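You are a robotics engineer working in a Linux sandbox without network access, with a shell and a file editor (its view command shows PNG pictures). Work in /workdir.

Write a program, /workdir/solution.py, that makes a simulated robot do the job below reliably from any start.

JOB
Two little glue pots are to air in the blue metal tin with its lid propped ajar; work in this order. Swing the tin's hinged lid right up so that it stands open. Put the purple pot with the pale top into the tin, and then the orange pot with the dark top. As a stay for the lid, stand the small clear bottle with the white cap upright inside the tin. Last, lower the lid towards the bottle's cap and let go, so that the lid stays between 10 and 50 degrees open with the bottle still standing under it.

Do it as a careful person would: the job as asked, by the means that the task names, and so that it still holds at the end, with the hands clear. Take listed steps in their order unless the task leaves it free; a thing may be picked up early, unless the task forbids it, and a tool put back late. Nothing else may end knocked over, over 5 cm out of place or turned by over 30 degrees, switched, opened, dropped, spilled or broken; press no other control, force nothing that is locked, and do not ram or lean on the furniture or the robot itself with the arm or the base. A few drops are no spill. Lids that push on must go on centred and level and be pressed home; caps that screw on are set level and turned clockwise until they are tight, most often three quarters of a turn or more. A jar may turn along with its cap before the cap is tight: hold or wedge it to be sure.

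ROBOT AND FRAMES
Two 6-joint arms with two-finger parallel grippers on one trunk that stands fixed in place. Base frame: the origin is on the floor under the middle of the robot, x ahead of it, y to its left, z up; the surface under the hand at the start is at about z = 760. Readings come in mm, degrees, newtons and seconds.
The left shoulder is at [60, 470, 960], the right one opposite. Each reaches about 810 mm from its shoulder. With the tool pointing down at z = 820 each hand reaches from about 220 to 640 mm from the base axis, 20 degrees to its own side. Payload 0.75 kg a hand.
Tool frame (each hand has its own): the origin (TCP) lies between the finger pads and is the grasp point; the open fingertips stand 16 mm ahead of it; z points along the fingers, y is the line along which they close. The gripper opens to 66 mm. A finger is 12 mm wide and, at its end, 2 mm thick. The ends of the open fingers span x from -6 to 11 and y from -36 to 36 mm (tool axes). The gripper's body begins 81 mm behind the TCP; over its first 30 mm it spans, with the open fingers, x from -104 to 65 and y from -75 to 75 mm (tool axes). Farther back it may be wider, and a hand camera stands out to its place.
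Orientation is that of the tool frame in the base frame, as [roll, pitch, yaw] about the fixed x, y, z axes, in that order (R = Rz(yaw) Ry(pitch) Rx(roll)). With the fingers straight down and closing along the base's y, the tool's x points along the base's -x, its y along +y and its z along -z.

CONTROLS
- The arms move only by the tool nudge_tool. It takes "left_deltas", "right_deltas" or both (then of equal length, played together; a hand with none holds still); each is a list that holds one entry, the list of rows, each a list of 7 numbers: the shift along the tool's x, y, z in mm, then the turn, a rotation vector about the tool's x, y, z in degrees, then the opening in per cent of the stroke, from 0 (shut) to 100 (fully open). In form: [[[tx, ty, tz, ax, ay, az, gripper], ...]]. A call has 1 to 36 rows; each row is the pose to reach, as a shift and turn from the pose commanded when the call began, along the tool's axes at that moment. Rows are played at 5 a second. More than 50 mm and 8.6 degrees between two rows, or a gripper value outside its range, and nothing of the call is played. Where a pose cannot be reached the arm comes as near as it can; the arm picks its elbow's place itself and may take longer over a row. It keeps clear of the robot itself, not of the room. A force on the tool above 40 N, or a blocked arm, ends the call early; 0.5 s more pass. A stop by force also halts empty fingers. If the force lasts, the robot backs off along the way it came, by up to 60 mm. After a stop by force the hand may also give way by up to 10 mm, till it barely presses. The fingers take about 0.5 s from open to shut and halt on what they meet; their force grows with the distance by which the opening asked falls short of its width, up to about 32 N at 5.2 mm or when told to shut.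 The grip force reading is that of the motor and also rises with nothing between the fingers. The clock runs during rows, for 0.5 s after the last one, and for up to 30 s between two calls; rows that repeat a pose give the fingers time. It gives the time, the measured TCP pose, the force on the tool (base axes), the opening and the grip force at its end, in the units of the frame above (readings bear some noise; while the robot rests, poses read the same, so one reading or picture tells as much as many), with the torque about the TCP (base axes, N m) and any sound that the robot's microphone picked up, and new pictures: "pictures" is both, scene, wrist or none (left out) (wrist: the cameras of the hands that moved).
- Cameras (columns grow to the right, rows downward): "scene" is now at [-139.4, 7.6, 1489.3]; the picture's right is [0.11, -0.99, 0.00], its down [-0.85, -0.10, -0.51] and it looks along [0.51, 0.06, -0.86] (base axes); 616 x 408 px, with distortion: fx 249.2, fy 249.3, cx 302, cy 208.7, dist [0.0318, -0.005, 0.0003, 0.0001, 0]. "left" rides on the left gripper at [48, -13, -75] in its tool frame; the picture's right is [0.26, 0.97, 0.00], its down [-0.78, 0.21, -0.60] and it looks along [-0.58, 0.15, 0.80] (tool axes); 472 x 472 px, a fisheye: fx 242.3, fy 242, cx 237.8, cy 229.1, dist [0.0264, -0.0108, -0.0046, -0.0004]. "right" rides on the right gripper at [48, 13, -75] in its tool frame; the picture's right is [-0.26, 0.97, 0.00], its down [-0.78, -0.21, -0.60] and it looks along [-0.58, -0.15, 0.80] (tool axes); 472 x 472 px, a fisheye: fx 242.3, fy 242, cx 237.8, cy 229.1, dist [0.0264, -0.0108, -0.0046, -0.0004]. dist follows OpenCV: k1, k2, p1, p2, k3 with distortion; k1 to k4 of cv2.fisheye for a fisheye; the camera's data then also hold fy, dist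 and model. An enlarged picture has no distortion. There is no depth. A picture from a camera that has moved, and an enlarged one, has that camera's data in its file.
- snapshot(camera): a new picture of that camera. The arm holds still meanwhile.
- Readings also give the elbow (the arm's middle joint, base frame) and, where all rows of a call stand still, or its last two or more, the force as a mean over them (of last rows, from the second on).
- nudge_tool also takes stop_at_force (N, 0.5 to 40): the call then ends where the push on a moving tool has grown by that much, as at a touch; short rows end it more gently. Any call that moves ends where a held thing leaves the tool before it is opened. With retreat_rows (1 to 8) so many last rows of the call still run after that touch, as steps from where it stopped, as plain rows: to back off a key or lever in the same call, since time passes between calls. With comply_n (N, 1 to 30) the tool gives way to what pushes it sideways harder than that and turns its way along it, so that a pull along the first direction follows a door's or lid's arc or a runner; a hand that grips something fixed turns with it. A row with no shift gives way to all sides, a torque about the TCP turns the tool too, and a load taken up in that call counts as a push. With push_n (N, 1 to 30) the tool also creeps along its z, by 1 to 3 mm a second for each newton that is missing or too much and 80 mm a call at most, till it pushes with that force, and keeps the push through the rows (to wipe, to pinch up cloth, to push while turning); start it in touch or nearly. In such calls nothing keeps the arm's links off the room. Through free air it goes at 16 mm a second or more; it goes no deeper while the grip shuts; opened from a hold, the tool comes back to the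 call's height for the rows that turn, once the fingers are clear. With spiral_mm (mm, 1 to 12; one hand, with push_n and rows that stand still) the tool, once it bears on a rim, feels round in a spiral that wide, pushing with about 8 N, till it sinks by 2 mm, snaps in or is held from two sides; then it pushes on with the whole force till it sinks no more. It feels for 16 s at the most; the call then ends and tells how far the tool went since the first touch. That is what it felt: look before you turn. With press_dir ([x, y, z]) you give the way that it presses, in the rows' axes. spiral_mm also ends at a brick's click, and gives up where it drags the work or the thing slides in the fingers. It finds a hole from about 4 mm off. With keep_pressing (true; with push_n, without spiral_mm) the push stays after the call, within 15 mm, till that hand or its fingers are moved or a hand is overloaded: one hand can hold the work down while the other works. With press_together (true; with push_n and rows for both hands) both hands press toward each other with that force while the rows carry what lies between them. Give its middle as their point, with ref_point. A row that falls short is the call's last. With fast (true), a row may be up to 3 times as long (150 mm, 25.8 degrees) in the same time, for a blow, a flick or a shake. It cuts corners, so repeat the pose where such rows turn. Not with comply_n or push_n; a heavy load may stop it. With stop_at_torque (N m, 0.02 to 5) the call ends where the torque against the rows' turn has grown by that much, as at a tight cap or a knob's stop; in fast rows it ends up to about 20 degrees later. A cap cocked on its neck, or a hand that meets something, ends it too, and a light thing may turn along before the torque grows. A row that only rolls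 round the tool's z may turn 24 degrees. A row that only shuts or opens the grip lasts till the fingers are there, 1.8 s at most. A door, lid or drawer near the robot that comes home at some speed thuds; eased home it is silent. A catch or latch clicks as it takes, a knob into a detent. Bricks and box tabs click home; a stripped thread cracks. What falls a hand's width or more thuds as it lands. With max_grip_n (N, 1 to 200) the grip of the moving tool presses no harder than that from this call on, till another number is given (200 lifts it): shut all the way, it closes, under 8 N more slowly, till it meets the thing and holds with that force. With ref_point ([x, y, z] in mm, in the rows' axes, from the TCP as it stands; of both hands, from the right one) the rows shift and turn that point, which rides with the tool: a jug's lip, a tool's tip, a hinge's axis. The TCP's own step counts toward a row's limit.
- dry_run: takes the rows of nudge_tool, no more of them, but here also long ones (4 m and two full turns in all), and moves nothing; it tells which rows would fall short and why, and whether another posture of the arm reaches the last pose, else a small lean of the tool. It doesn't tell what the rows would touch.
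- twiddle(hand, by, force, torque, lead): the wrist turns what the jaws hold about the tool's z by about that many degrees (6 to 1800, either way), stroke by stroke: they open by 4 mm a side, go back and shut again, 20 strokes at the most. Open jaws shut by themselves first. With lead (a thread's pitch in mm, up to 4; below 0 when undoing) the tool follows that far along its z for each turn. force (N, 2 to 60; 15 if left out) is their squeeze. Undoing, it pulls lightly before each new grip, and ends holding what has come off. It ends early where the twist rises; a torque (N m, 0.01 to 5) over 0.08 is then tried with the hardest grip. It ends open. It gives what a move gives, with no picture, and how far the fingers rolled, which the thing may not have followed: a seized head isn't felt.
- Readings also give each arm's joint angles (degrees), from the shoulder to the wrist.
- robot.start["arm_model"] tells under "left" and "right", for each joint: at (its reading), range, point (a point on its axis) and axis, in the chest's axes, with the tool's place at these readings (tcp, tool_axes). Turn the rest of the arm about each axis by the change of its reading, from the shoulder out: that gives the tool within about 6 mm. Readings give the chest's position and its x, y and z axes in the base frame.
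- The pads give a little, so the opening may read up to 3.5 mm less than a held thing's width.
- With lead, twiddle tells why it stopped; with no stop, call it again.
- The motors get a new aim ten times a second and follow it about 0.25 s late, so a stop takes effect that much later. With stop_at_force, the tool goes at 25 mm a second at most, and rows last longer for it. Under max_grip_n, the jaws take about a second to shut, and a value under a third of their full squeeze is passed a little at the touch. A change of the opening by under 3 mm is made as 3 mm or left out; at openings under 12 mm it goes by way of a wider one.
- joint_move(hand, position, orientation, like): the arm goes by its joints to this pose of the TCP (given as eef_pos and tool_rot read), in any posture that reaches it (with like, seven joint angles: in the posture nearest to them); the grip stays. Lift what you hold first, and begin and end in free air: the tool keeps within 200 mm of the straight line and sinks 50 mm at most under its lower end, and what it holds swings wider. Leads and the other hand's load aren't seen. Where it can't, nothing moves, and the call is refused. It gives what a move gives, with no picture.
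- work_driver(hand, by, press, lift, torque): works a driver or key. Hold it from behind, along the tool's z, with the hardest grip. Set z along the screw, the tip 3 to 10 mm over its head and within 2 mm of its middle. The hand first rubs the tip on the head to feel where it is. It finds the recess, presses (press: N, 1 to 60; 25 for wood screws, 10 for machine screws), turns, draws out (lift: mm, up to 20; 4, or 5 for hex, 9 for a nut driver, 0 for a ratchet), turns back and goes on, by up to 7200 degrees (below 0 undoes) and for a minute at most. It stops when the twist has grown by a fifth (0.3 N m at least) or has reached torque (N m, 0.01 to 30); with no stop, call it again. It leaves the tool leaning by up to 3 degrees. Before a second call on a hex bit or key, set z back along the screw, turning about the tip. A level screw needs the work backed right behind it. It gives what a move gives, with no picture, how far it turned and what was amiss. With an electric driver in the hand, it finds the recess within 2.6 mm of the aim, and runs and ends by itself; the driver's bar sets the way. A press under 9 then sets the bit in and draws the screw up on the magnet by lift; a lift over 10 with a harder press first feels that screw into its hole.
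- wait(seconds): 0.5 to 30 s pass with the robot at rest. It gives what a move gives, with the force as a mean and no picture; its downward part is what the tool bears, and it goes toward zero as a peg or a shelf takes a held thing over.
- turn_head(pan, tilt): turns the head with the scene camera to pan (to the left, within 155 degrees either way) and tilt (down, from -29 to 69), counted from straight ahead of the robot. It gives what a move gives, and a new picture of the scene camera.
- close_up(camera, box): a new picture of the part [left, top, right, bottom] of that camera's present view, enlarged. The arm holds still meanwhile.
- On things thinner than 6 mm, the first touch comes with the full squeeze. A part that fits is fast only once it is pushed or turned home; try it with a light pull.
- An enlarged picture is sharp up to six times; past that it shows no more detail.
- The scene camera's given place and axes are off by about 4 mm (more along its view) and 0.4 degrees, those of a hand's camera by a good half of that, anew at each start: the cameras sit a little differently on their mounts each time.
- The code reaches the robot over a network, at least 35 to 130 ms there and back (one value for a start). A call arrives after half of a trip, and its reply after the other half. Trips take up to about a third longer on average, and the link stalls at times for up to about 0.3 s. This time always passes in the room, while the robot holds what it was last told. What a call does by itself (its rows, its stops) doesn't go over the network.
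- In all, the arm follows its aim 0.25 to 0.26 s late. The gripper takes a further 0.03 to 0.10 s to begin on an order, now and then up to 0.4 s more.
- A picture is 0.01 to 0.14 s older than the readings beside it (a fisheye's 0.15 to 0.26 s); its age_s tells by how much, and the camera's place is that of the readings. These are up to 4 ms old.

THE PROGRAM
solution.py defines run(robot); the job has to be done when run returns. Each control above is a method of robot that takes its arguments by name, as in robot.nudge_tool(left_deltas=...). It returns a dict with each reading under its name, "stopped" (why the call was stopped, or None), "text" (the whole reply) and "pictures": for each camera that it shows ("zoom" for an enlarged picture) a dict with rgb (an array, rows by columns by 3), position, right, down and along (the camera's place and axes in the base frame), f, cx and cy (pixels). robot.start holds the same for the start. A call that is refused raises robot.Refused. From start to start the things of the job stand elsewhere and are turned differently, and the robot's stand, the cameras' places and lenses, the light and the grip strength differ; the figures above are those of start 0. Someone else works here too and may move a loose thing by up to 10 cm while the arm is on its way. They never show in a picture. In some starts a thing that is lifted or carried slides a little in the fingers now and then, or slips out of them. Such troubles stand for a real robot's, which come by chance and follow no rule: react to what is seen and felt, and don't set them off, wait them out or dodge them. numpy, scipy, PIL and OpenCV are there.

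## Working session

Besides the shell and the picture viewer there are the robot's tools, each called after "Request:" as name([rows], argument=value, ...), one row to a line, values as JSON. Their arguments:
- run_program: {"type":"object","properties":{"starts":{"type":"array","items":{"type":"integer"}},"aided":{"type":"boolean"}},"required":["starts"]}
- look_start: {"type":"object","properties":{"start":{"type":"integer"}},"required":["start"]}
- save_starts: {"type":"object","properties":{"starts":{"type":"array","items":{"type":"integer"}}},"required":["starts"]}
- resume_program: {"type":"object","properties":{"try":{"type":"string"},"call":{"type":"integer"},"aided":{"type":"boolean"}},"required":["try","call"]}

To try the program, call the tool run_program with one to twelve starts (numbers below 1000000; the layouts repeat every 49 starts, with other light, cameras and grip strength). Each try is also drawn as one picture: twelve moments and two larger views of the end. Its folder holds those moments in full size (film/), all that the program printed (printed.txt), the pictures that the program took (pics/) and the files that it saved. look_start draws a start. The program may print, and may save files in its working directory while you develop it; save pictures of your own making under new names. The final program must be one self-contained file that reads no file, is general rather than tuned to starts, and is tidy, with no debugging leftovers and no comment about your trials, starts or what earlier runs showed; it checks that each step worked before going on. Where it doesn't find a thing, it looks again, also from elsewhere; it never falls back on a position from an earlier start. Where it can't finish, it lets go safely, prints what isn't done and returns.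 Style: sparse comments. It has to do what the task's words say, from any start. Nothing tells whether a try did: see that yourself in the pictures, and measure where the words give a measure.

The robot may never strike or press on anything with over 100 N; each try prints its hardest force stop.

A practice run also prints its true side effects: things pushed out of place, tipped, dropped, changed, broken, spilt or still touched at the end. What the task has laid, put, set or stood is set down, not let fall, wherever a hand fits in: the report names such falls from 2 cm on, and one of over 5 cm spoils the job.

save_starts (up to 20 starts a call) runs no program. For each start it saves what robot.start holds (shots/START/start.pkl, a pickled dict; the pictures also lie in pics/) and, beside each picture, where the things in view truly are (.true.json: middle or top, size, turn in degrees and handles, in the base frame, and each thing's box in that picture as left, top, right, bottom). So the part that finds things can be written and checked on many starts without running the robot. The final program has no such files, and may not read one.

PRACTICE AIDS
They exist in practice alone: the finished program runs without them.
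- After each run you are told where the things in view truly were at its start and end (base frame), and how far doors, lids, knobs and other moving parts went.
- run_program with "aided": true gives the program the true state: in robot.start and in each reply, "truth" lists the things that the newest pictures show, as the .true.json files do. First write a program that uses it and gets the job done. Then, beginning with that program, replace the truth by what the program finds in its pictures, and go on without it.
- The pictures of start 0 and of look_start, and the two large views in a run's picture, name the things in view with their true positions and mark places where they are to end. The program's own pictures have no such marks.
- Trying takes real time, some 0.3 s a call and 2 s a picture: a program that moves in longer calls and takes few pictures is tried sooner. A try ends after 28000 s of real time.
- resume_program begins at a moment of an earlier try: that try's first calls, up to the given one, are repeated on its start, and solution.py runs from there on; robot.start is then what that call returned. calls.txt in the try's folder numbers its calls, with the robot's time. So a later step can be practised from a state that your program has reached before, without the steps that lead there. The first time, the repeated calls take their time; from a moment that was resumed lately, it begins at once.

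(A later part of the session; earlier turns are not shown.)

```bash
cd /workdir/dev; cat p2_view.py
```

```text
class View:
    """A picture with its lens and the camera's frame in the world."""

    def __init__(self, picture, frame=None):
        self.rgb = np.asarray(picture["rgb"], np.float32)
        axes = np.column_stack([picture["right"], picture["down"], picture["along"]])
        given = rigid(Rotation.from_matrix(axes).as_matrix(), picture["position"])
        self.frame = given if frame is None else frame
        self.focal = np.array([picture["f"], picture.get("fy", picture["f"])], float)
        self.centre = np.array([picture["cx"], picture["cy"]], float)
        self.model, self.k = picture.get("model"), picture.get("dist")
        self.clear = np.zeros(self.rgb.shape[:2], np.float32)
        self.clear[2:-2, 2:-2] = 1
        if self.model == "fisheye":
            self.clear[norm(np.indices(self.clear.shape[::-1]).T - self.centre) > self.focal[0]] = 0

    @property
    def eye(self):
        return self.frame[:3, 3]

    def project(self, points):
        d = (np.asarray(points, float) - self.eye) @ self.frame[:3, :3]
        if self.model == "fisheye":
            r = np.hypot(d[..., 0], d[..., 1]) + 1e-9
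            t = np.arctan2(r, d[..., 2])
            bent = t * np.polyval([*self.k[3::-1], 1], np.minimum(t * t, 1))
            xy = d[..., :2] * (bent / r)[..., None]
        else:
            xy = d[..., :2] / np.maximum(d[..., 2:], 1e-3)
            if self.model:
                r2 = np.minimum((xy**2).sum(-1, keepdims=True), 4)
                xy = xy * (1 + r2 * (self.k[0] + r2 * self.k[1]))
        return xy * self.focal + self.centre

    def pixels_per_mm(self, points):
        return self.focal[0] / norm(np.asarray(points) - self.eye)

    def at_height(self, point, z):
        """The point at another height that shows in the same place."""
        return point + (point - self.eye) * (z - point[2]) / (point[2] - self.eye[2])

    def sees(self, points):
        return sample(self.clear, self.project(points)) > 0.99

    def hide(self, points, grow=7):
        """Leave out the part of the picture that a convex body covers."""
        uv = np.clip(self.project(points), -20000, 20000).astype(np.int32)
        hull = cv2.convexHull(uv)
        cv2.fillConvexPoly(self.clear, hull, 0)
        cv2.polylines(self.clear, [hull], True, 0, grow)

    def from_above(self, xs, ys, z):
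        """The picture laid onto a level plane, indexed [x, y], and where that is valid."""
        uv = self.project(grid(xs, ys, [z]).reshape(len(xs), len(ys), 3))
        return sample(self.rgb, uv), sample(self.clear, uv) > 0.99


def sample(image, uv):
    flat = np.clip(uv, -1e4, 1e4).reshape(-1, 2).astype(np.float32)
    count, width = len(flat), 1024
    flat = np.pad(flat, ((0, width - count % width), (0, 0))).reshape(-1, width, 2)
    values = cv2.remap(image, flat, None, cv2.INTER_LINEAR)
    return values.reshape(-1, *image.shape[2:])[:count].reshape(uv.shape[:-1] + image.shape[2:])


def blur(image, sigma):
    return cv2.GaussianBlur(image, (0, 0), sigma)


def peak_offset(before, at, after):
    return np.clip(0.5 * (after - before) / np.maximum(2 * at - before - after, 1e-9), -1, 1)


class BenchMap:
    """The grain of the wooden bench at 1 mm a pixel, against which cameras are located."""
    XS, YS = np.arange(200.0, 510), np.arange(-640.0, 640)

    def __init__(self, views):
        self.camera = views[0].frame
        layers = [self.grain(view, self.YS) for view in views]
        cover = sum(mask for _, mask in layers)
        self.texture = sum(texture for texture, _ in layers) / np.maximum(cover, 1)
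        self.wood = np.minimum(cover, 1)

    def grain(self, view, ys):
        rgb, valid = view.from_above(self.XS, ys, BENCH_Z)
        red, _, blue = np.moveaxis(blur(rgb, 1), -1, 0)
        wood = valid & (red > 1.04 * blue) & (red < 2.4 * blue) & (red > 40)
        mask = cv2.erode(wood.astype(np.float32), np.ones((5, 5)))
        light = np.log(rgb.mean(2) + 5) * mask
        fine, broad = (blur(light, s) / (blur(mask, s) + 1e-4) for s in (1, 6))
        return np.clip(fine - broad, -0.06, 0.06) * mask, mask

    def is_bare(self, points):
        return sample(blur(self.wood, 18), (points[:, :2] - [self.XS[0], self.YS[0]])[:, ::-1]) > 0.9

    def matches(self, view, search, half):
        """Pairs of bench points: where a patch seems to be, and where the map has it."""
        reach = min(1.9 * (view.eye[2] - BENCH_Z) + 60, 1100)
        first, last = np.searchsorted(self.YS, view.eye[1] + np.array([-reach, reach]))
        if last - first < 4 * half:
            return np.zeros((2, 0, 3))
        texture, mask = self.grain(view, self.YS[first:last])
        pairs = []
        for i, j in grid(np.arange(half, len(self.XS) - half, 14), np.arange(first + half, last - half, 14)):
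            seems = np.array([self.XS[i], self.YS[j], BENCH_Z])
            own = np.s_[i - half:i + half + 1, j - first - half:j - first + half + 1]
            if norm(seems - view.eye) > reach or mask[own].mean() < 0.85:
                continue
            if self.wood[i - half:i + half + 1, j - half:j + half + 1].mean() < 0.6:
                continue
            a, b = max(0, i - half - search), max(0, j - half - search)
            area = self.texture[a:i + half + search + 1, b:j + half + search + 1]
            score = cv2.matchTemplate(area, texture[own], cv2.TM_CCOEFF_NORMED)
            _, best, _, (v, u) = cv2.minMaxLoc(score)
            if best > 0.45 and 0 < u < score.shape[0] - 1 and 0 < v < score.shape[1] - 1:
                x = self.XS[a + half + u] + peak_offset(*score[u - 1:u + 2, v])
                y = self.YS[b + half + v] + peak_offset(*score[u, v - 1:v + 2])
                pairs.append((seems, (x, y, BENCH_Z)))
        return np.reshape(pairs, (-1, 2, 3)).swapaxes(0, 1)

    def locate(self, view, search):
        """Gives rays in the camera's axes and the bench points they meet, or None if the grain is not found."""
        view = copy(view)
        for radius, half in ((search, 20), (8, 16), (4, 14)):
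            seems, truly = self.matches(view, radius, half)
            if len(seems) < 20:
                return None
            frame, rays = view.frame, (seems - view.eye) @ view.frame[:3, :3]
            x = np.zeros(6)
            for scale in (radius / 3, radius / 8, 0):
                fit = least_squares(lambda x: (on_bench(frame @ from_twist(x), rays) - truly[:, :2]).ravel(),
                                    x, loss="cauchy", f_scale=max(scale, 0.6))
                x = fit.x
            view.frame = frame @ from_twist(x)
        good = norm(fit.fun.reshape(-1, 2)) < 1.2
        if good.sum() < 20 or good.mean() < 0.7:
            return None
        some = np.flatnonzero(good)[np.linspace(0, good.sum() - 1, min(good.sum(), 40)).astype(int)]
        return rays[some], truly[some]


def on_bench(camera, rays):
    d, eye = rays @ camera[:3, :3].T, camera[:3, 3]
    return eye[:2] + d[:, :2] * (BENCH_Z - eye[2]) / d[:, 2:]


def edge_normals(view, points, tangents):
    uv = view.project(points)
    along = view.project(points + 0.5 * tangents) - uv
    return uv, along[..., ::-1] * [1, -1] / (norm(along)[..., None] + 1e-9)


def fit_edges(view, model, start, slack, reaches, image=None):
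    """Move a model's outline onto the picture's edges.

    model(x) gives outline points and tangents; it is shown the first x, too, to settle which are visible.
    Gives x and, for each point, whether it is in view and whether it has found an edge.
    """
    image = blur(np.sqrt(view.rgb) if image is None else image, 0.7).reshape(*view.clear.shape, -1)
    x = start = np.array(start, float)
    for reach in reaches:
        outline = model(x)
        points, tangents = outline(x)
        uv, normal = edge_normals(view, points, tangents)
        scale = view.pixels_per_mm(points)
        span = np.maximum(reach * scale, 2.0)
        steps = span[:, None] * np.linspace(-1, 1, 8 * int(span.max(initial=2) / 2) + 1)
        probes = uv[:, None] + steps[..., None] * normal[:, None]
        across = normal[:, None] * 0.75
        strength = norm(sum(sample(image, probes + side + across) - sample(image, probes + side - across)
                            for side in np.multiply.outer([-2, 0, 2], across[..., ::-1] * [1, -1]))
                        .reshape(*steps.shape, image.shape[2])) / 3
        in_view = (sample(view.clear, probes) > 0.99).all(1)
        best = (strength * (1 - 0.5 * (steps / span[:, None]) ** 2)).argmax(1)
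        rows, k = np.arange(len(uv)), np.clip(best, 1, steps.shape[1] - 2)
        offset = steps[rows, k] + peak_offset(*(strength[rows, k + d] for d in (-1, 0, 1))) * np.diff(steps)[:, 0]
        found = in_view & (best == k) & (strength[rows, k] > 0.3)
        edge = uv + offset[:, None] * normal
        weight = found * np.minimum(strength[rows, k], 1)

        def misses(x):
            return ((view.project(outline(x)[0]) - edge) * normal).sum(1)

        for _ in range(3):
            robust = weight / np.hypot(1, misses(x) / np.maximum(span / 3, 0.8))
            x = least_squares(lambda x: np.r_[misses(x) * robust, (x - start) / slack], x, max_nfev=8).x
    return x, in_view, found & (np.abs(misses(x)) < np.maximum(1.2 * scale, 1.2))


def line_points(a, b, spacing, trim=2.0):
    a, b = np.array(a, float), np.array(b, float)
    length = norm(b - a)
    t = np.linspace(trim, length - trim, max(2, round(length / spacing)))
    return np.stack([a + np.outer(t, b - a) / length, np.tile((b - a) / length, (len(t), 1))])


def box_outline(box, eye, spacing):
    """Points and tangents on the silhouette of a box, seen from eye in the box's own frame."""
    facing = np.array([eye < box[0], eye > box[1]])
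    parts = [np.zeros((2, 0, 3))]
    for axis in range(3):
        i, j = (axis + 1) % 3, (axis + 2) % 3
        for a, b in grid([0, 1], [0, 1]):
            if facing[a, i] != facing[b, j] and box[1, axis] - box[0, axis] > 8:
                ends = box.copy()
                ends[:, i], ends[:, j] = box[a, i], box[b, j]
                parts.append(line_points(*ends, spacing))
    return np.concatenate(parts, 1)


def behind_box(box, eye, points):
    with np.errstate(divide="ignore", invalid="ignore"):
        t = (box[:, None] - eye) / (points - eye)
    enter, leave = t.min(0).max(1), t.max(0).min(1)
    return (enter < leave) & (leave > 0) & (enter < 1 - 1 / norm(points - eye))


def tin_outline(tin, eye):
    """The edges that show from eye: a function of the tin's state, and each point's part."""
    body, lid = tin.body(), tin.lid()
    body_eye, lid_eye = (apply(np.linalg.inv(T), [eye])[0] for T in (body, lid))
    parts = {"lid": box_outline(LID_BOX, lid_eye, 7), "tab": box_outline(TAB_BOX, lid_eye, 2.5)}
    parts["tab"] = parts["tab"][:, parts["tab"][0, :, 1] > TAB_BOX[0, 1] + 1]
    if lid_eye[2] > 0.2 * norm(lid_eye):
        parts["label"] = box_outline(LABEL_BOX, lid_eye, 5)
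    walls = []
    for axis, sign in grid([0, 1], [-1, 1]):
        ends = np.array([-TIN_HALF + 10, TIN_HALF - 10])
        ends[:, axis] = sign * TIN_HALF[axis]
        if sign * body_eye[axis] > TIN_HALF[axis] + 15:
            walls.append(line_points(*np.c_[ends, [BENCH_Z + 1] * 2], 14))
        if tin.angle > 8:
            walls.append(line_points(*np.c_[ends, [TIN_RIM_Z] * 2], 7))
    if walls:
        parts["body"] = np.concatenate(walls, 1)
    names = np.concatenate([[name] * part.shape[1] for name, part in parts.items()])
    local = np.concatenate(list(parts.values()), 1)

    def outline(state):
        frames = np.where((names == "body")[:, None, None], state.body(), state.lid())
        points, tangents = (frames[:, :3, :3] @ local[..., None])[..., 0]
        return points + frames[:, :3, 3], tangents

    world = outline(tin)[0]
    in_lid, in_body = (apply(np.linalg.inv(T), world) for T in (lid, body))
    hidden = behind_box(LID_BOX + [[0, 0, 0.8], [0, 0, -0.8]], lid_eye, in_lid) & (names != "lid")
    hidden |= behind_box(TAB_BOX + [[-1], [1]], lid_eye, in_lid) & (names != "tab")
    hidden |= behind_box(TIN_BOX + [[1], [-1]], body_eye, in_body)
    hidden |= behind_box(HINGE_BOX, lid_eye, 3 * in_lid - 2 * lid_eye) & (names != "body") & (tin.angle > 8)
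    names, local = names[~hidden], local[:, ~hidden]
    return outline, names


def fit_tin(view, tin, pivot, slack, reaches):
    """Refine a tin, which may also seem to lie higher and be tipped about a pivot.

    Gives the tin, its seeming rise and, for each part in view, the share of its outline that was found.
    """
    parts = {}

    def model(x):
        outline, names = tin_outline(Tin(*x[:4]), view.eye)
        along = np.abs(outline(tin)[1] @ tin.body()[:3, 0]) > 0.7
        parts.update({name: names == name for name in ("lid", "tab", "label")}, along=along, across=~along, all=True)

        def tipped(x):
            points, tangents = outline(Tin(*x[:4]))
            return apply(from_twist(np.r_[0, 0, x[4:], 0]), points - pivot) + pivot, tangents
        return tipped

    x, in_view, found = fit_edges(view, model, [*astuple(tin), 0, 0, 0], np.array(slack), reaches)
    shares = {name: found[part & in_view].mean() for name, part in parts.items() if (part & in_view).sum() >= 6}
    return Tin(*x[:4].tolist()), x[4], shares


def fit_near_tin(view, guess, pivot):
    slack, fits = [2, 2, 0.5, 0.4 if guess.is_ajar() else 0.01, 0.8, 0.2, 0.2], []
    for reaches in (5, 3, 1.5, 1.5), (3, 1.5), (9, 5, 3, 1.5), (7, 4, 2, 1.5):
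        tin, rise, shares = fit_tin(view, guess, pivot, slack, reaches)
        fits.append((min(shares.get("all", 0), shares.get("along", 1) + 0.2, shares.get("across", 1) + 0.2), tin, rise))
        if fits[-1][0] > 0.92:
            break
    return max(fits, key=lambda fit: fit[0])


def fit_distant_tin(view, guess):
    """Refine a rough guess. Gives the tin and a score up to 1."""
    middle = np.array([guess.x, guess.y, TIN_RIM_Z])
    tin, rise, shares = fit_tin(view, guess, middle, [20, 20, 10, 10 if guess.angle else 0.01, 5, 0.2, 0.2], (14, 8, 4, 2))
    x, y, _ = [tin.x, tin.y, 0] - rise * (middle - view.eye) / (middle - view.eye)[2]
    angle = tin.angle if tin.is_ajar() else LID_OPEN * (tin.angle > 90)
    marks = [shares.get("lid", 0) + 0.08] if angle > 8 else [shares[part] + 0.3 for part in ("tab", "label") if part in shares]
    return Tin(x, y, tin.yaw, angle), min(shares.get("all", 0), min(marks, default=0))


def blueness(rgb):
    red, green, blue = np.moveaxis(rgb + 8, -1, 0)
    return np.clip((np.log(blue / red) - 0.25) / 0.25, 0, 1) * (green > 0.95 * red)


def is_tin_place(xy):
    return (np.abs(np.subtract(xy, [450, 0])) < [190, 440]).all(-1)


def shut_tin_guesses(view, count=3):
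    """Places where a blue rectangle of the lid's size, with a label in its middle, lies; each both ways round."""
    step = 4.0
    xs, ys = np.arange(120, 800, step), np.arange(-720, 720, step)
    rgb, _ = view.from_above(xs, ys, HINGE_Z + LID_BOX[1, 2])
    light = np.log(rgb[..., 2] + 20)
    blue = blueness(rgb) * np.exp(-blur(np.abs(light - blur(light, 1.5)), 1) / 0.1)
    blue *= np.clip(rgb[..., 2] / np.percentile(rgb[..., 2], 60), 0, 1)
    offsets = grid(*[np.arange(-42, 43) * step] * 2).reshape(85, 85, 2)
    yaws, scores = np.arange(0, 180, 4.0), []
    for yaw in yaws:
        local = np.abs(Tin(0, 0, yaw).local(offsets))
        out = (local - TIN_HALF).max(-1)
        label = (local < (LABEL_BOX[1, :2] - LABEL_BOX[0, :2]) / 2).all(-1)
        zones = ((out < -16) & ~label, 0.6), ((out < 0) & (out >= -16), 0.8), ((out >= 0) & (out < 16), -0.8), (label, -0.4)
        scores.append(cv2.filter2D(blue.astype(np.float32), -1, sum(w * z / z.sum() for z, w in zones)))
    scores, guesses = np.array(scores), []
    scores[:, ~is_tin_place(grid(xs, ys)).reshape(len(xs), -1)] = -9
    for _ in range(count):
        k, i, j = np.unravel_index(scores.argmax(), scores.shape)
        guesses.append([Tin(xs[i], ys[j], yaws[k]), Tin(xs[i], ys[j], yaws[k] - 180)])
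        scores[:, max(0, i - 12):i + 12, max(0, j - 12):j + 12] = -9
    return guesses


def edge_maps(view, spread):
    """How strongly edges of eight directions stand out."""
    image = blur(np.log(view.rgb + 20), 1)
    slopes = [np.clip(cv2.Sobel(image, -1, *d) / 0.3, -1, 1) for d in ((1, 0), (0, 1))]
    edges = [blur(norm(np.cos(a) * slopes[0] + np.sin(a) * slopes[1]).astype(np.float32), spread)
             for a in np.arange(8) * np.pi / 8]
    return np.array(edges) - np.mean(edges, 0)


def best_shift(view, edges, points, tangents, reach, step):
    """The level shift that lays an outline best onto edges, and its score."""
    shifts = grid(*[np.arange(-reach, reach + 1, step)] * 2, [0])
    sector = np.round(bearing(edge_normals(view, points, tangents)[1]) / 22.5).astype(int) % 8
    uv = np.clip(view.project(points + shifts[:, None]), 0, np.array(view.clear.shape[::-1]) - 1).astype(int)
    score = edges[sector, uv[..., 1], uv[..., 0]].mean(1)
    return shifts[score.argmax()], score.max()


def best_of(scored, count):
    return [item for _, item in sorted(scored, key=lambda pair: -pair[0])[:count]]


def shifted_tin_guesses(view, tin):
    """Places near a tin's last one where its outline lies on edges."""
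    edges = edge_maps(view, 3 * view.pixels_per_mm([tin.x, tin.y, TIN_RIM_Z]))
    outline, guesses = tin_outline(tin, view.eye)[0], []
    for yaw in tin.yaw + np.arange(-30, 31, 3):
        (dx, dy, _), score = best_shift(view, edges, *outline(replace(tin, yaw=yaw)), 114.0, 6)
        guesses.append((score, Tin(tin.x + dx, tin.y + dy, yaw, tin.angle)))
    return best_of(guesses, 4)


def hue_map(view, thing):
    logs = np.log(view.rgb + 10)
    return (logs.min(2) if thing.rim_hue is None else logs @ thing.rim_hue).astype(np.float32)


def find_tops(view, thing, low, high, floor_z):
    """Places within a rectangle where the thing's round top shows: (score, foot), the best first."""
    if (high <= low).any():
        return []
    border, r = 25, thing.top_radius
    xs, ys = (np.arange(a - border, b + border + 0.5) for a, b in zip(low, high))
    points = grid(xs, ys, [floor_z + thing.height]).reshape(len(xs), len(ys), 3)
    hue = blur(hue_map(view, thing), max(0.3, 0.35 * view.pixels_per_mm(points[::10, ::10]).max()))
    flat = np.where(view.sees(points), sample(hue, view.project(points)), np.float32("nan"))

    def at(radius, direction):
        dx, dy = radius * direction[:2] + border
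        size = len(ys) - 2 * border, len(xs) - 2 * border
        return cv2.warpAffine(flat, np.array([[1, 0, -dy], [0, 1, -dx]]), size)

    total, count = 0, 0
    for d in turn(2, np.arange(0, 360, 15))[..., 0]:
        if thing.rim_hue is None:
            contrast = (np.minimum(at(r - 1.3, d), at(r - 7, d)) - at(r + 1.3, d)) / 0.15
        else:
            rim = at(r + 0.8, d)
            contrast = np.minimum(rim - np.maximum(at(r - 2, d), at(r - 8, d)), 2 * (rim - at(r + 6, d) + 0.03)) / 0.1
        total, count = total + np.tanh(np.nan_to_num(contrast)), count + np.isfinite(contrast)
    score, found = total / np.maximum(count, 16), []
    smooth = np.pad(blur(score, 1.0), 1, "edge")
    while len(found) < 3 and score.max() > 0.25:
        i, j = np.unravel_index(np.where(score > 0.25, smooth[1:-1, 1:-1], -1).argmax(), score.shape)
        offset = peak_offset(*smooth[i:i + 3, j + 1]), peak_offset(*smooth[i + 1, j:j + 3])
        found.append((float(score[i, j]), np.r_[np.add(low, (i, j)) + offset, floor_z]))
        score[max(0, i - 20):i + 20, max(0, j - 20):j + 20] = 0
    return sorted(found, key=lambda hit: -hit[0])


def thing_outline(thing, eye):
    """The edges that show from eye: a function of the thing's state."""
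    eye = apply(np.linalg.inv(thing.frame()), [eye])[0]
    outward = turn(2, np.arange(0, 360, 10))[..., 0]
    parts = []
    for radius, low, high in thing.parts:
        facing = outward @ eye > radius
        arcs = [(low, facing | (eye[2] < low))] + [(high, facing | (eye[2] > high))] * (high == thing.height)
        for height, shows in arcs:
            parts.append(np.stack([(radius - 0.3) * outward + [0, 0, height], outward @ turn(2, 90).T])[:, shows])
        if norm(eye[:2]) > 2 * radius:
            for side in (-1, 1):
                edge = radius * turn(2, bearing(eye) + side * np.degrees(np.arccos(radius / norm(eye[:2]))))[:, 0]
                parts.append(line_points(edge + [0, 0, low], edge + [0, 0, high], 2.5))
    points, tangents = np.concatenate(parts, 1)
    return lambda state: (apply(state.frame(), points), tangents @ state.frame()[:3, :3].T)


def fit_thing(view, guess, reach):
    """Refine where and how a thing lies. Gives the share of its edges that was found, and the thing."""
    def state(x):
        return replace(guess, foot=x[:3], tipped=x[3], heading=x[4])

    def model(x):
        outline = thing_outline(state(x), view.eye)
        return lambda x: outline(state(x))

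    slack = np.array([5, 5, 1, 8 if guess.tipped % 90 else 0.01, 10])
    fits = []
    for reaches in (reach, 3, 1.5), (2, 1.5):
        x, in_view, found = fit_edges(view, model, [*guess.foot, guess.tipped, guess.heading], slack, reaches)
        x[2:4] = guess.foot[2], np.clip(round(x[3]), 0, max(guess.tipped, 90))
        fits.append((found.sum() / max(in_view.sum(), 0.5 * len(found), 1), state(x)))
    return max(fits, key=lambda fit: fit[0])


def best_silhouette(view, hue, thing, reach):
    """The level shift at which a thing's hue best fills its silhouette: a score up to 1, and the shifted thing."""
    middle, eye = thing.grip_point(thing.foot), apply(np.linalg.inv(thing.frame()), [view.eye])[0]
    shifts = grid(*[np.arange(-reach, reach + 1, 2)] * 2, [0])
    moves = (view.project(middle + shifts) - view.project(middle))[:, None]
    hull = cv2.convexHull(view.project(thing.circles()).reshape(-1, 2).astype(np.float32))[:, 0]
    rim = polyline(np.r_[hull, hull[:1]], cv2.arcLength(hull, True) / 48)
    along = np.roll(rim, -1, 0) - np.roll(rim, 1, 0)
    outward = along[:, ::-1] * [1, -1] / norm(along)[:, None] * view.pixels_per_mm(middle)
    deep, inside, outside = (sample(hue, rim + d * outward + moves) for d in (-5, -1.5, 3))
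    score = np.tanh((np.maximum(deep, inside) - outside) / 0.12).mean(1)
    if thing.rim_hue is None:
        score -= norm(eye[:2]) < 0.5 * norm(eye)
    else:
        top_shows = eye[2] > thing.height / 2
        face = view.project(apply(thing.frame(), grid([-6, 6], [-6, 6], [thing.height * top_shows])))
        coloured = (sample(hue, face + moves) > outside.mean(1, keepdims=True) + 0.1).mean(1)
        score -= np.abs(coloured - (not top_shows)) * max(abs(eye[2]) / norm(eye) - 0.15, 0.01)
    return score.max(), replace(thing, foot=thing.foot + shifts[score.argmax()])


def find_fallen(view, thing, low, high, floor_z):
    """How the thing most likely lies within a rectangle: a score up to 1, and the thing."""
    places = grid(*(np.arange(a, b, 2) for a, b in zip(low + [20, 0], high)), [BENCH_Z + THING_RADIUS])
    places, found = places[view.sees(places)], [(0.0, thing)]
    if not len(places):
        return found[0]
    scale, hue = np.median(view.pixels_per_mm(places)), blur(np.maximum(hue_map(view, thing), 0.22), 0.6)
    strength = sample(blur(np.maximum(hue - blur(hue, 30 * scale), 0) ** 2, 6 * scale), view.project(places))
    slants, ends = ([25, 45, 65, 90], [0]) if thing.rim_hue is None else ([90], [0, 180])

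    def laid(place, tipped, heading):
        guess = replace(thing, foot=np.array([0, 0, floor_z(place[:2])]), tipped=tipped, heading=heading)
        mark = apply(guess.frame(), [(0, 0, thing.height - 9)])[0]
        return best_silhouette(view, hue, replace(guess, foot=guess.foot + view.at_height(place, mark[2]) - mark), 12)

    while len(found) < 28 and strength.max() > 0.008:
        place = places[strength.argmax()]
        strength[norm(places - place) < 30] = 0
        guesses = best_of([laid(place, *way) for way in grid(slants, np.arange(0, 360, 10))], 3)
        guesses += best_of([laid(place, end, 0) for end in ends], 1)
        for share, fitted in (fit_thing(view, guess, 4) for guess in guesses):
            whole = view.sees(fitted.circles()).mean() > 0.8
            found.append((whole * (share + best_silhouette(view, hue, fitted, 0)[0]) / 2, fitted))
    return max(found, key=lambda hit: hit[0])
```

```bash
cd /workdir/dev; cat p1_geom.py p3_robot.py
```

```text
"""Air two glue pots in a tin whose lid is propped ajar on a bottle.

Millimetres, degrees and newtons throughout. The world frame is the base frame as the
scene camera sees it; each hand finds its true pose in it from the grain of the bench.
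A hand pose is (x, y, z, heading, lean, tilt): the jaws close across the heading, and the
fingers lean from the vertical towards the heading and tilt to its left.
"""
from collections import Counter
from contextlib import suppress
from copy import copy
from dataclasses import astuple, dataclass, replace
from functools import cache, partial
from itertools import product

import cv2
import numpy as np
from scipy.optimize import least_squares
from scipy.sparse import csr_matrix
from scipy.sparse.csgraph import dijkstra
from scipy.spatial import cKDTree
from scipy.spatial.transform import Rotation

BENCH_Z = 760.0
WORK_LOW, WORK_HIGH = np.array([225.0, -620.0]), np.array([570.0, 620.0])

TIN_HALF = np.array([120.0, 85.0])
TIN_FLOOR_Z, TIN_RIM_Z = BENCH_Z + 4, BENCH_Z + 70
HINGE_Y, HINGE_Z = 87.0, BENCH_Z + 71
LID_BOX = np.array([[-120.0, 2, 0], [120, 172, 2]])
HINGE_BOX = np.array([[-125.0, -6, -6], [125, 6, 6]])
TAB_BOX = np.array([[-25.0, 172, 0], [25, 184, 2]])
LABEL_BOX = np.array([[-30.0, 76, 2], [30, 98, 2]])
TIN_BOX = np.array([[*-TIN_HALF, BENCH_Z], [*TIN_HALF, TIN_RIM_Z]])
LID_OPEN, PROPPED = 105.0, (10.0, 50.0)
THING_RADIUS = 17.0
CARRY_LEANS = np.array([-42.0, -30, -15, 0, 10, 20, 28, 35, 42, 48, 55])
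TAB_WIDTH, TAB_PINCH, TAB_VIEW = 50.0, (0.0, 183.0, 1.0), 40.0

PINCH_DEPTH, INWARDS = 4.5, 1.0
TIN_SLIDE, TIN_MOVES = 25.0, np.array([(0, 1), (-0.7, 0.7), (-1, 0), (-0.7, -0.7), (0, -1)])
SEARCH_PLACES = [(0, 0), (40, -190), (40, 190), (-170, 0), (0, -350), (0, 350)]
MOST_TRIES = 10

UPPER_ARM, FOREARM, HAND_LENGTH = np.array([59.55, 0.0, 300.0]), 300.0, 199.7
TOOL_AXES = np.array([[0.0, 0, 1], [0, 1, 0], [-1, 0, 0]])
JOINT_RANGE = np.array([[-120.0, -98, 15, -160, 12, -160], [120, 64, 180, 160, 118, 160]])
REACH, EASY_REACH = 589.0, 560.0
TRAVEL_RADIUS = 9.0
SIGHTING_POSES = [(310, 280, 960, 0, 0), (340, 200, 940, 70, 15), (320, 120, 950, -80, 10),
                  (330, 60, 1020, -30, 35), (350, 170, 940, 120, -15), (300, 250, 930, -120, -10)]
POSE_SCALE = np.array([1, 1, 1, 1.5, 2.5, 2.5])
FOREARM_BALLS = [(0.1, 42), (0.2, 42), (0.3, 42), (0.4, 40), (0.5, 30), (0.6, 28), (0.7, 28), (0.8, 30), (0.9, 42), (1, 50)]
FULL_OPENING, RELEASE_OPENING = 66.0, 48.0
TIP, TIP_HALF_WIDTH, FINGER_TAPER = np.array([3.3, 0.0, 16.0]), 5.1, np.array([-0.29, 0.23])


class Trouble(Exception):
    """A step that did not work out."""


def turn(axis, degrees):
    """Rotation matrices about the x (0), y (1) or z (2) axis."""
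    a = np.radians(degrees)
    i, j = (axis + 1) % 3, (axis + 2) % 3
    R = np.zeros(np.shape(a) + (3, 3))
    R[..., axis, axis] = 1
    R[..., i, i] = R[..., j, j] = np.cos(a)
    R[..., j, i], R[..., i, j] = np.sin(a), -np.sin(a)
    return R


def rigid(R, p):
    T = np.zeros(np.shape(R)[:-2] + (4, 4))
    T[..., :3, :3], T[..., :3, 3], T[..., 3, 3] = R, p, 1
    return T


def from_twist(x):
    return rigid(Rotation.from_rotvec(x[3:6], degrees=True).as_matrix(), x[:3])


def twist_between(A, B):
    """Shift and rotation vector that take A to B, in the outer frame."""
    R = B[..., :3, :3] @ np.swapaxes(A[..., :3, :3], -1, -2)
    spin = Rotation.from_matrix(R).as_rotvec(degrees=True)
    return np.concatenate([B[..., :3, 3] - A[..., :3, 3], spin], -1)


def apply(T, points):
    return np.asarray(points, float) @ np.swapaxes(T[..., :3, :3], -1, -2) + T[..., None, :3, 3]


def norm(v):
    return np.linalg.norm(v, axis=-1)


def wrap(degrees):
    return (degrees + 180) % 360 - 180


def bearing(v):
    return np.degrees(np.arctan2(v[..., 1], v[..., 0]))


def grid(*axes):
    return np.stack(np.meshgrid(*axes, indexing="ij"), -1).reshape(-1, len(axes))


def polyline(corners, spacing):
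    """Poses or points after the first corner, through the others, about evenly spaced."""
    steps = np.diff(corners, axis=0)
    along = np.r_[0, np.cumsum(np.maximum(norm(steps[:, :3]), norm(steps[:, 3:]) * 3) + 1e-6)]
    at = np.linspace(0, along[-1], int(along[-1] / spacing) + 2)[1:]
    return np.transpose([np.interp(at, along, column) for column in np.transpose(corners)])


def tool_frame(pose):
    pose = np.asarray(pose, float)
    R = turn(2, pose[..., 3]) @ turn(1, -pose[..., 4]) @ turn(0, pose[..., 5]) @ np.diag([-1.0, 1, -1])
    return rigid(R, pose[..., :3])


def pose_with(tool_point, at, heading, lean, tilt=0.0):
    """The hand pose that puts a point of the tool at a place."""
    at = np.asarray(at, float)
    pose = np.stack(np.broadcast_arrays(at[..., 0], at[..., 1], at[..., 2], heading, lean, tilt), -1)
    pose[..., :3] -= (tool_frame(pose)[..., :3, :3] @ np.asarray(tool_point)[..., None])[..., 0]
    return pose


def shifted(pose, x=0.0, y=0.0, z=0.0):
    return pose + np.array([x, y, z, 0, 0, 0])


def backed(pose, distance):
    out = np.array(pose, float)
    out[..., :3] -= distance * tool_frame(pose)[..., :3, 2]
    return out


def forward(shoulder, q):
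    upper = turn(2, q[..., 0]) @ turn(1, q[..., 1])
    fore = upper @ turn(1, q[..., 2] - 90)
    R = fore @ turn(0, q[..., 3]) @ turn(1, q[..., 4]) @ turn(0, q[..., 5]) @ TOOL_AXES
    return rigid(R, shoulder + upper @ UPPER_ARM + FOREARM * fore[..., 0] + HAND_LENGTH * R[..., 2])


def weight_levers(joints):
    """The lever of the arm's weight about each joint, in metres."""
    q = joints + 0.01 * np.eye(7, 6)
    T, elbow = forward(np.zeros(3), q), turn(1, q[:, 1]) @ UPPER_ARM
    height = 0.26 * elbow[:, 2] + 0.74 * T[:, 2, 3] - 115 * T[:, 2, 2]
    return (height[:6] - height[6]) / np.radians(10)


def inverse(shoulder, T):
    """Joint angles (elbow up, wrist bent down), elbow and wrist. Out of reach, the arm is straight."""
    wrist = T[..., :3, 3] - HAND_LENGTH * T[..., :3, 2]
    w = wrist - shoulder
    out, span, upper = norm(w[..., :2]), norm(w), norm(UPPER_ARM)
    rise = np.arctan2(w[..., 2], out)
    rise = rise + np.arccos(np.clip((upper**2 + span**2 - FOREARM**2) / (2 * upper * span), -1, 1))
    dip = np.degrees(np.arctan2(upper * np.sin(rise) - w[..., 2], out - upper * np.cos(rise)))
    q0 = bearing(w)
    q1 = np.degrees(np.arctan2(UPPER_ARM[2], UPPER_ARM[0]) - rise)
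    M = turn(1, -dip) @ turn(2, -q0) @ T[..., :3, :3] @ TOOL_AXES.T
    q3 = np.degrees(np.arctan2(M[..., 1, 0], -M[..., 2, 0]))
    q4 = np.degrees(np.arccos(np.clip(M[..., 0, 0], -1, 1)))
    q5 = np.degrees(np.arctan2(M[..., 0, 1], M[..., 0, 2]))
    elbow = shoulder + turn(2, q0) @ turn(1, q1) @ UPPER_ARM
    return np.stack([q0, q1, dip - q1 + 90, q3, q4, q5], -1), elbow, wrist


@dataclass
class Tin:
    """The tin's x runs along the hinge and its y towards it; the lid's y points from hinge to tab."""
    x: float
    y: float
    yaw: float
    angle: float = 0.0

    @property
    def place(self):
        return np.array([self.x, self.y])

    def at(self, place):
        return replace(self, x=place[0], y=place[1])

    def body(self):
        return rigid(turn(2, self.yaw), [self.x, self.y, 0])

    def lid(self, angle=None):
        angle = self.angle if angle is None else angle
        return self.body() @ rigid(turn(2, 180) @ turn(0, angle), [0, HINGE_Y, HINGE_Z])

    def is_ajar(self):
        return 3 < self.angle < LID_OPEN - 2

    def is_like(self, other):
        return norm(np.subtract(astuple(self), astuple(other))) < 8

    def local(self, xy):
        return (xy - self.place) @ turn(2, self.yaw)[:2, :2]

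    def outside_by(self, xy):
        return (np.abs(self.local(xy)) - TIN_HALF).max(-1)

    def floor_z(self, xy):
        return TIN_FLOOR_Z if self.outside_by(xy) < 0 else BENCH_Z

    def moved_from(self, before, point):
        """Where a point of the tin has gone since it stood as before."""
        return apply(self.body() @ np.linalg.inv(before.body()), [point])[0]


@dataclass(eq=False)
class Thing:
    """A round thing made of parts (radius, from, to). Its foot is the point of the floor under its grip.

    rim_hue weighs the logarithms of red, green and blue so that a pot's rim stands out.
    When it has fallen, its axis is tipped from the vertical towards a heading; while it is held,
    these tell how it will be set down, with the heading counted from the hand's.
    """
    name: str
    parts: list
    top_radius: float
    rim_hue: tuple
    grip_height: float
    grip_depth: float
    grip_force: float
    least_score: float
    foot: np.ndarray = None
    tipped: float = 0.0
    heading: float = 0.0
    placed: bool = False

    @property
    def height(self):
        return self.parts[-1][2]

    @property
    def most_slide(self):
        """How far it can slide down between the fingers and still be held."""
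        return 4 + self.height / 4

    @property
    def in_tin(self):
        return self.foot is not None and self.foot[2] > BENCH_Z

    def grip_point(self, foot):
        return foot + [0, 0, np.abs(turn(1, self.tipped)[2]) @ [THING_RADIUS, 0, self.grip_height]]

    def frame(self):
        R = turn(2, self.heading) @ turn(1, self.tipped)
        along = self.grip_height if self.tipped < 135 else self.height - self.grip_height
        return rigid(R, self.grip_point(self.foot) - along * R[:, 2])

    def axis(self):
        return self.frame()[:3, 2]

    def adopt(self, share, fitted):
        """Take over the place of a fitted outline, if enough of it was found."""
        LOG("fit", self.name, share, fitted.foot, fitted.tipped, fitted.heading)
        if share > 0.68:
            self.foot, self.tipped, self.heading = fitted.foot, fitted.tipped * (fitted.tipped > 10), fitted.heading
        return share > 0.68

    def solid(self):
        return solid(self.frame(), (0, 0, 0), (0, 0, self.height), THING_RADIUS)

    def circles(self):
        """Points round both ends of each part; the last circle is the top's."""
        outward = turn(2, np.arange(0, 360, 15))[..., 0]
        return apply(self.frame(), [radius * outward + [0, 0, z] for radius, *ends in self.parts for z in ends])

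    def pose(self, foot, heading, lean):
        return pose_with(TIP - [0, 0, self.grip_depth], self.grip_point(foot), heading, lean)

    def load(self, lean):
        """Balls round the held thing in the frame of the tool that will set it down with this lean."""
        balls, there = chain((0, 0, 18 - self.most_slide, 23), (0, 0, self.height - 8, 23)), replace(self, foot=np.zeros(3))
        into_tool = np.linalg.inv(tool_frame(there.pose(there.foot, 0, lean))) @ there.frame()
        return np.c_[apply(into_tool, balls[:, :3]), balls[:, 3]]


def job_things():
    pot, bottle = [(THING_RADIUS, 0.3, 18)], [(THING_RADIUS, 0.5, 62), (11.5, 85, 99)]
    return [Thing("purple pot", pot, 15.4, (0.5, -1, 0.5), 11.5, 7, 18, 0.6),
            Thing("orange pot", pot, 15.4, (1, -0.75, -0.25), 11.5, 7, 18, 0.6),
            Thing("bottle", bottle, 11.2, None, 57, 12, 15, 0.82)]


class Head:
    """The scene camera."""
    SLACK = np.array([5, 5, 8, 0.5, 0.5, 0.5])

    def __init__(self, robot):
        self.robot = robot
        self.error = np.zeros(6)
        self.picture = robot.start["pictures"]["scene"]

    def view(self, picture):
        view = View(picture)
        view.frame = view.frame @ from_twist(self.error)
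        return view

    def turn(self, pan, tilt):
        self.picture = self.robot.turn_head(pan=pan, tilt=tilt)["pictures"]["scene"]

    def whole(self):
        return self.view(self.robot.snapshot(camera="scene")["pictures"]["scene"])

    def zoom_picture(self, points):
        view = self.view(self.picture)
        uv = view.project(points).reshape(-1, 2)
        size = np.array(view.clear.shape[::-1])
        half = np.minimum(max((np.ptp(uv, axis=0) / size).max(), 1 / 6), 1) * size / 2
        middle = np.clip((uv.min(0) + uv.max(0)) / 2, half, size - half)
        box = [int(v) for v in np.r_[middle - half, middle + half]]
        return self.robot.close_up(camera="scene", box=box)["pictures"]["zoom"]

    def zoom(self, points):
        return self.view(self.zoom_picture(points))


def finger_corners(opening, sign):
    """Corners of a convex body round one finger, in the tool's frame."""
    corners = []
    for back, wider in ((0, 0), (60, 10), (75, 0)):
        xs = TIP[0] + TIP_HALF_WIDTH * np.array([-1, 1]) + FINGER_TAPER * back + [0, wider]
        corners.append(grid(xs, sign * (opening / 2 + np.array([0, 2 + min(0.4 * back, 24)])), [TIP[2] - back]))
    return np.concatenate(corners)


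def fingertip_outline():
    low, high = TIP[0] - TIP_HALF_WIDTH, TIP[0] + TIP_HALF_WIDTH
    lines = []
    for sign in (-1, 1):
        a, b = (np.array([x, sign * (FULL_OPENING / 2 + 0.4), TIP[2]]) for x in (low, high))
        lines += [line_points(a, b, 1, 1.5),
                  line_points(a, a + 30 * np.array([FINGER_TAPER[0], sign * 0.06, -1]), 2, 1.5),
                  line_points(b, b + 25 * np.array([FINGER_TAPER[1], sign * 0.36, -1]), 2, 1.5)]
    return np.concatenate(lines, 1)


class Hand:
    """One arm, moved by true poses: allows for its joints' offsets, friction and sag."""
    FRICTION = np.array([0.14, 0.48, 0.3, 0.09, 0.22, 0.2])
    LOADED_FRICTION = np.array([0, 1.65, 0.61, 2.5, 1.2, 0])
    SAG = np.array([0, 3.53, 1.77, 13.3, 7.85, 0])
    SLACK = np.array([1.5, 0.7, 0.7, 3, 3, 3, 2, 2, 2, 0.25, 0.25, 0.25])

    def __init__(self, robot, side):
        self.robot, self.side = robot, side
        self.reading = robot.start
        self.shoulder = np.round(np.add(robot.start["chest position"], robot.start["arm_model"][side]["point"][1]))
        self.mount = np.linalg.inv(self.read_frame()) @ View(robot.start["pictures"][side]).frame
        self.error = np.zeros(12)
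        self.sightings, self.bad_poses = [], []
        self.grip = 100.0
        self.pose = self.held_width = None
        self.rest = np.array([300, np.sign(self.shoulder[1]) * 500, 1100, 0, 0, 0])
        self.command, self.play, self.adrift = self.joints, np.zeros(6), False

    def read_frame(self):
        R = Rotation.from_euler("xyz", self.reading[self.side + "_tool_rot"], degrees=True).as_matrix()
        return rigid(R, self.reading[self.side + "_eef_pos"])

    @property
    def joints(self):
        return inverse(self.shoulder, self.read_frame())[0]

    @property
    def opening(self):
        return self.reading[self.side + "_grip_width"]

    @property
    def cut_short(self):
        """Why the last move ended early, if it did."""
        return self.reading["stopped"] or "out of reach" * ("out of reach" in self.reading["text"])

    def frame(self, joints=None, error=None):
        """Where the tool truly is."""
        joints = self.joints if joints is None else joints
        error = self.error if error is None else error
        return forward(self.shoulder + error[6:9], joints + error[:6])

    def camera(self, joints=None, error=None):
        error = self.error if error is None else error
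        twist = from_twist(np.r_[0, 0, 0, error[9:]])
        twist[:3, 3] = TIP - twist[:3, :3] @ TIP
        return self.frame(joints, error) @ twist @ self.mount

    def posture(self, poses):
        """Joint readings, elbow and wrist for true poses."""
        joints, elbow, wrist = inverse(self.shoulder + self.error[6:9], tool_frame(poses))
        return joints - self.error[:6], elbow, wrist

    def is_resting(self):
        return np.allclose(tool_frame(self.pose), tool_frame(self.rest), atol=0.01)

    def miss(self):
        return self.pose[:3] - self.frame()[:3, 3]

    def jump(self, pose):
        """Go to a pose in free air by the joints, which also makes the commanded pose known."""
        self.command, self.pose, self.adrift = self.aim(self.posture(pose)[0]), np.array(pose, float), False
        frame = forward(self.shoulder, self.command)
        angles = Rotation.from_matrix(frame[:3, :3]).as_euler("xyz", degrees=True)
        self.reading = self.robot.joint_move(hand=self.side, position=frame[:3, 3].tolist(), orientation=angles.tolist())

    def play_rows(self, aims, **options):
        """Command joint aims, adding rows where two lie too far apart."""
        rows, last = [], self.command
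        for aim in aims:
            gap = twist_between(*forward(self.shoulder, np.array([last, aim])))
            rows += list(np.linspace(last, aim, 2 + int(max(norm(gap[:3]) / 42, norm(gap[3:]) / 7.5)))[1:])
            last = aim
        for part in np.array_split(rows, -(-len(rows) // 36)):
            steps = np.linalg.inv(forward(self.shoulder, self.command)) @ forward(self.shoulder, part)
            deltas = np.c_[twist_between(np.eye(4), steps), np.full(len(steps), self.grip)]
            self.reading = self.robot.nudge_tool(**{self.side + "_deltas": [deltas.tolist()]}, **options)
            self.command = part[-1]
            if self.cut_short:
                self.play, self.adrift = np.zeros(6), True
                self.command = (self.joints + self.aim(self.joints)) / 2
                return

    def aim(self, joints):
        """The command that brings the joints to these readings."""
        levers = weight_levers(joints)
        return joints + self.SAG * levers + (self.FRICTION + self.LOADED_FRICTION * np.abs(levers)) * self.play

    def step(self, poses):
        """One call through closely spaced poses. Gives the index of the one it got to."""
        last, aims = self.joints, []
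        for wanted in self.posture(poses)[0]:
            self.play = np.clip(self.play + (wanted - last) / 0.06, -1, 1)
            aims.append(self.aim(wanted))
            last = wanted
        self.play_rows(aims + aims[-1:])
        if self.cut_short:
            return norm(twist_between(self.frame(), tool_frame(poses)) * [1, 1, 1, 3, 3, 3]).argmin()
        if self.adrift and not self.held_width:
            self.command, self.adrift = self.aim(self.joints), False
        return len(poses) - 1

    def follow(self, corners, spacing=20.0):
        """Move along a path. A stretched arm reads its own friction as a force, so there a stop is tried again."""
        ahead, stops = polyline(unwound(self.shoulder, [self.pose, *corners]), spacing), 0
        while len(ahead):
            leeway, reached = 40 if self.adrift else 20, self.step(ahead[:6 if self.adrift else 24])
            self.pose, ahead = ahead[reached], ahead[reached + (not self.cut_short):]
            stops += bool(self.cut_short)
            if self.held_width and (self.opening < self.held_width - 6 or "left the tool" in self.cut_short):
                self.held_width = None
                raise Trouble(f"the {self.side} hand has lost its hold")
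            if self.held_width and "thud" in self.reading["text"]:
                raise Trouble("something was heard to fall")
            stretched = norm(self.posture(self.pose)[2] - self.shoulder) > EASY_REACH
            if stops > 3 * stretched or norm(self.miss()) > leeway:
                self.adrift = True
                raise Trouble(f"the {self.side} hand is held back")

    def arrive(self, corners, tolerance):
        """Move slowly, and make up for a small miss."""
        self.follow(corners, 3)
        for _ in range(2):
            if 0.6 * tolerance < norm(self.miss()) < 2 * tolerance:
                self.step(np.array([self.pose] * 4))
        if norm(self.miss()) > tolerance:
            raise Trouble(f"the {self.side} hand did not get to its place")

    def touch_down(self, corners, early):
        """Go down a path, the last of it in small steps and only till the floor bears what is held."""
        poses = polyline(unwound(self.shoulder, [self.pose, *corners]), 5)
        high = poses[:, 2] > poses[-1, 2] + early
        self.follow(poses[high], 10)
        for pose in poses[~high]:
            before = self.frame()[2, 3]
            self.follow([pose], 3)
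            LOG("sink", self.miss(), before - self.frame()[2, 3])
            if self.miss()[2] < -3 and before - self.frame()[2, 3] < 2:
                break

    def set_grip(self, opening, **options):
        """Move the jaws and wait till they are there or press on something."""
        self.grip, self.play = 100 * opening / FULL_OPENING, np.zeros(6)
        aim = self.aim(self.joints)
        for _ in range(3):
            self.play_rows([aim] * 6, **options)
            if abs(self.opening - opening) < 3.5 or self.reading[self.side + "_gripper_force"] > 5 or self.cut_short:
                break

    def grasp(self, width, force):
        self.set_grip(0, max_grip_n=force)
        if norm(self.miss()) > 5:
            raise Trouble(f"the {self.side} hand drifted as it closed")
        if not width - 4 < self.opening < width + 2.5:
            raise Trouble(f"the {self.side} hand closed to {self.opening:.0f} mm instead of {width:.0f}")
        self.held_width = width

    def release(self, opening):
        self.held_width = None
        self.set_grip(opening)

    def hulls(self):
        """Corners of convex bodies round the upper arm, the forearm and the hand."""
        _, elbow, wrist = inverse(self.shoulder, self.frame())
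        cube = grid(*[[-45, 45]] * 3)
        body = np.r_[grid([-115, 75], [-80, 80], [-HAND_LENGTH, -65]), grid([-15, 20], [-40, 40], [TIP[2] + 15])]
        return np.r_[self.shoulder + cube, elbow + cube], np.r_[elbow + cube, wrist + cube], apply(self.frame(), body)

    def picture(self):
        return self.robot.snapshot(camera=self.side)["pictures"][self.side]

    def view(self, picture):
        view = View(picture, self.camera())
        for sign in (-1, 1):
            view.hide(apply(self.frame(), finger_corners(self.opening, sign)))
            view.hide(apply(self.frame(), grid([-25, 35], sign * (self.opening / 2 + np.array([0, 45])), [-40, -65])))
        return view

    def find_bearings(self, bench, outwards):
        """Look at the bench from several poses to learn the arm's errors. Tells whether that worked."""
        side, pictures = np.sign(self.shoulder[1]), []
        for x, y, z, swivel, lean in SIGHTING_POSES:
            place = np.array([x, side * (y + outwards), z])
            self.follow([(*place, bearing(place - self.shoulder) - side * swivel, lean, 0)], 25)
            pictures.append(self.picture())
            self.sight(pictures[-1], bench)
        self.follow([self.rest], 25)
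        return len(self.sightings) > 2 and self.find_fingertips(pictures)

    def find_fingertips(self, pictures):
        """Fix the camera's place on the hand from where the open fingers show."""
        view = View(pictures[0], self.mount)
        image = np.mean([4 * np.log(View(picture).rgb.max(2) + 10) for picture in pictures], 0)
        points, tangents = fingertip_outline()
        shift, _, found = fit_edges(view, lambda _: lambda x: (points - x, tangents), np.zeros(3), 10, (8, 4, 2, 1), image)
        if found.mean() > 0.7:
            self.mount = rigid(view.frame[:3, :3], view.eye + shift)
        return found.mean() > 0.7

    def sight(self, picture, bench):
        """Keep what a picture shows of the bench's grain, and refit the arm's errors."""
        seen = bench.locate(self.view(picture), 16 if len(self.sightings) > 2 else 40)
        if seen is None:
            return False
        rays, points = seen
        tool, here = self.frame(), on_bench(self.camera(), rays)
        wobbles = np.diag([0.5, 0.5, 0.5, 0.15, 0.15, 0.1])
        J = np.transpose([(on_bench(tool @ from_twist(w) @ np.linalg.inv(tool) @ self.camera(), rays) - here).ravel()
                          for w in wobbles])
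        whiten = np.linalg.inv(np.linalg.cholesky(J @ J.T + 0.4**2 * np.eye(len(J))))
        self.sightings.append((self.joints, rays, apply(np.linalg.inv(bench.camera), points), whiten))
        self.error = least_squares(self.misfit, self.error, args=(bench.camera,), x_scale=self.SLACK).x
        return True

    def misfit(self, error, scene_camera):
        parts = [whiten @ (on_bench(self.camera(joints, error), rays) - on_bench(scene_camera, scene_rays)).ravel()
                 for joints, rays, scene_rays, whiten in self.sightings]
        return np.concatenate([*parts, error / self.SLACK])

    def look(self, bench):
        picture = self.picture()
        self.sight(picture, bench)
        return self.view(picture)


def calibrate_scene(head, hands, bench):
    """Fit the scene camera's own error together with those of the arms."""
    given = bench.camera @ np.linalg.inv(from_twist(head.error))

    def misfit(x):
        camera = given @ from_twist(x[:6])
        return np.concatenate([x[:6] / head.SLACK] + [h.misfit(e, camera) for h, e in zip(hands, x[6:].reshape(-1, 12))])

    x = np.concatenate([head.error] + [hand.error for hand in hands])
    x = least_squares(misfit, x, x_scale=np.concatenate([head.SLACK] + [hand.SLACK for hand in hands])).x
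    head.error = x[:6]
    for hand, error in zip(hands, x[6:].reshape(-1, 12)):
        hand.error = error
```

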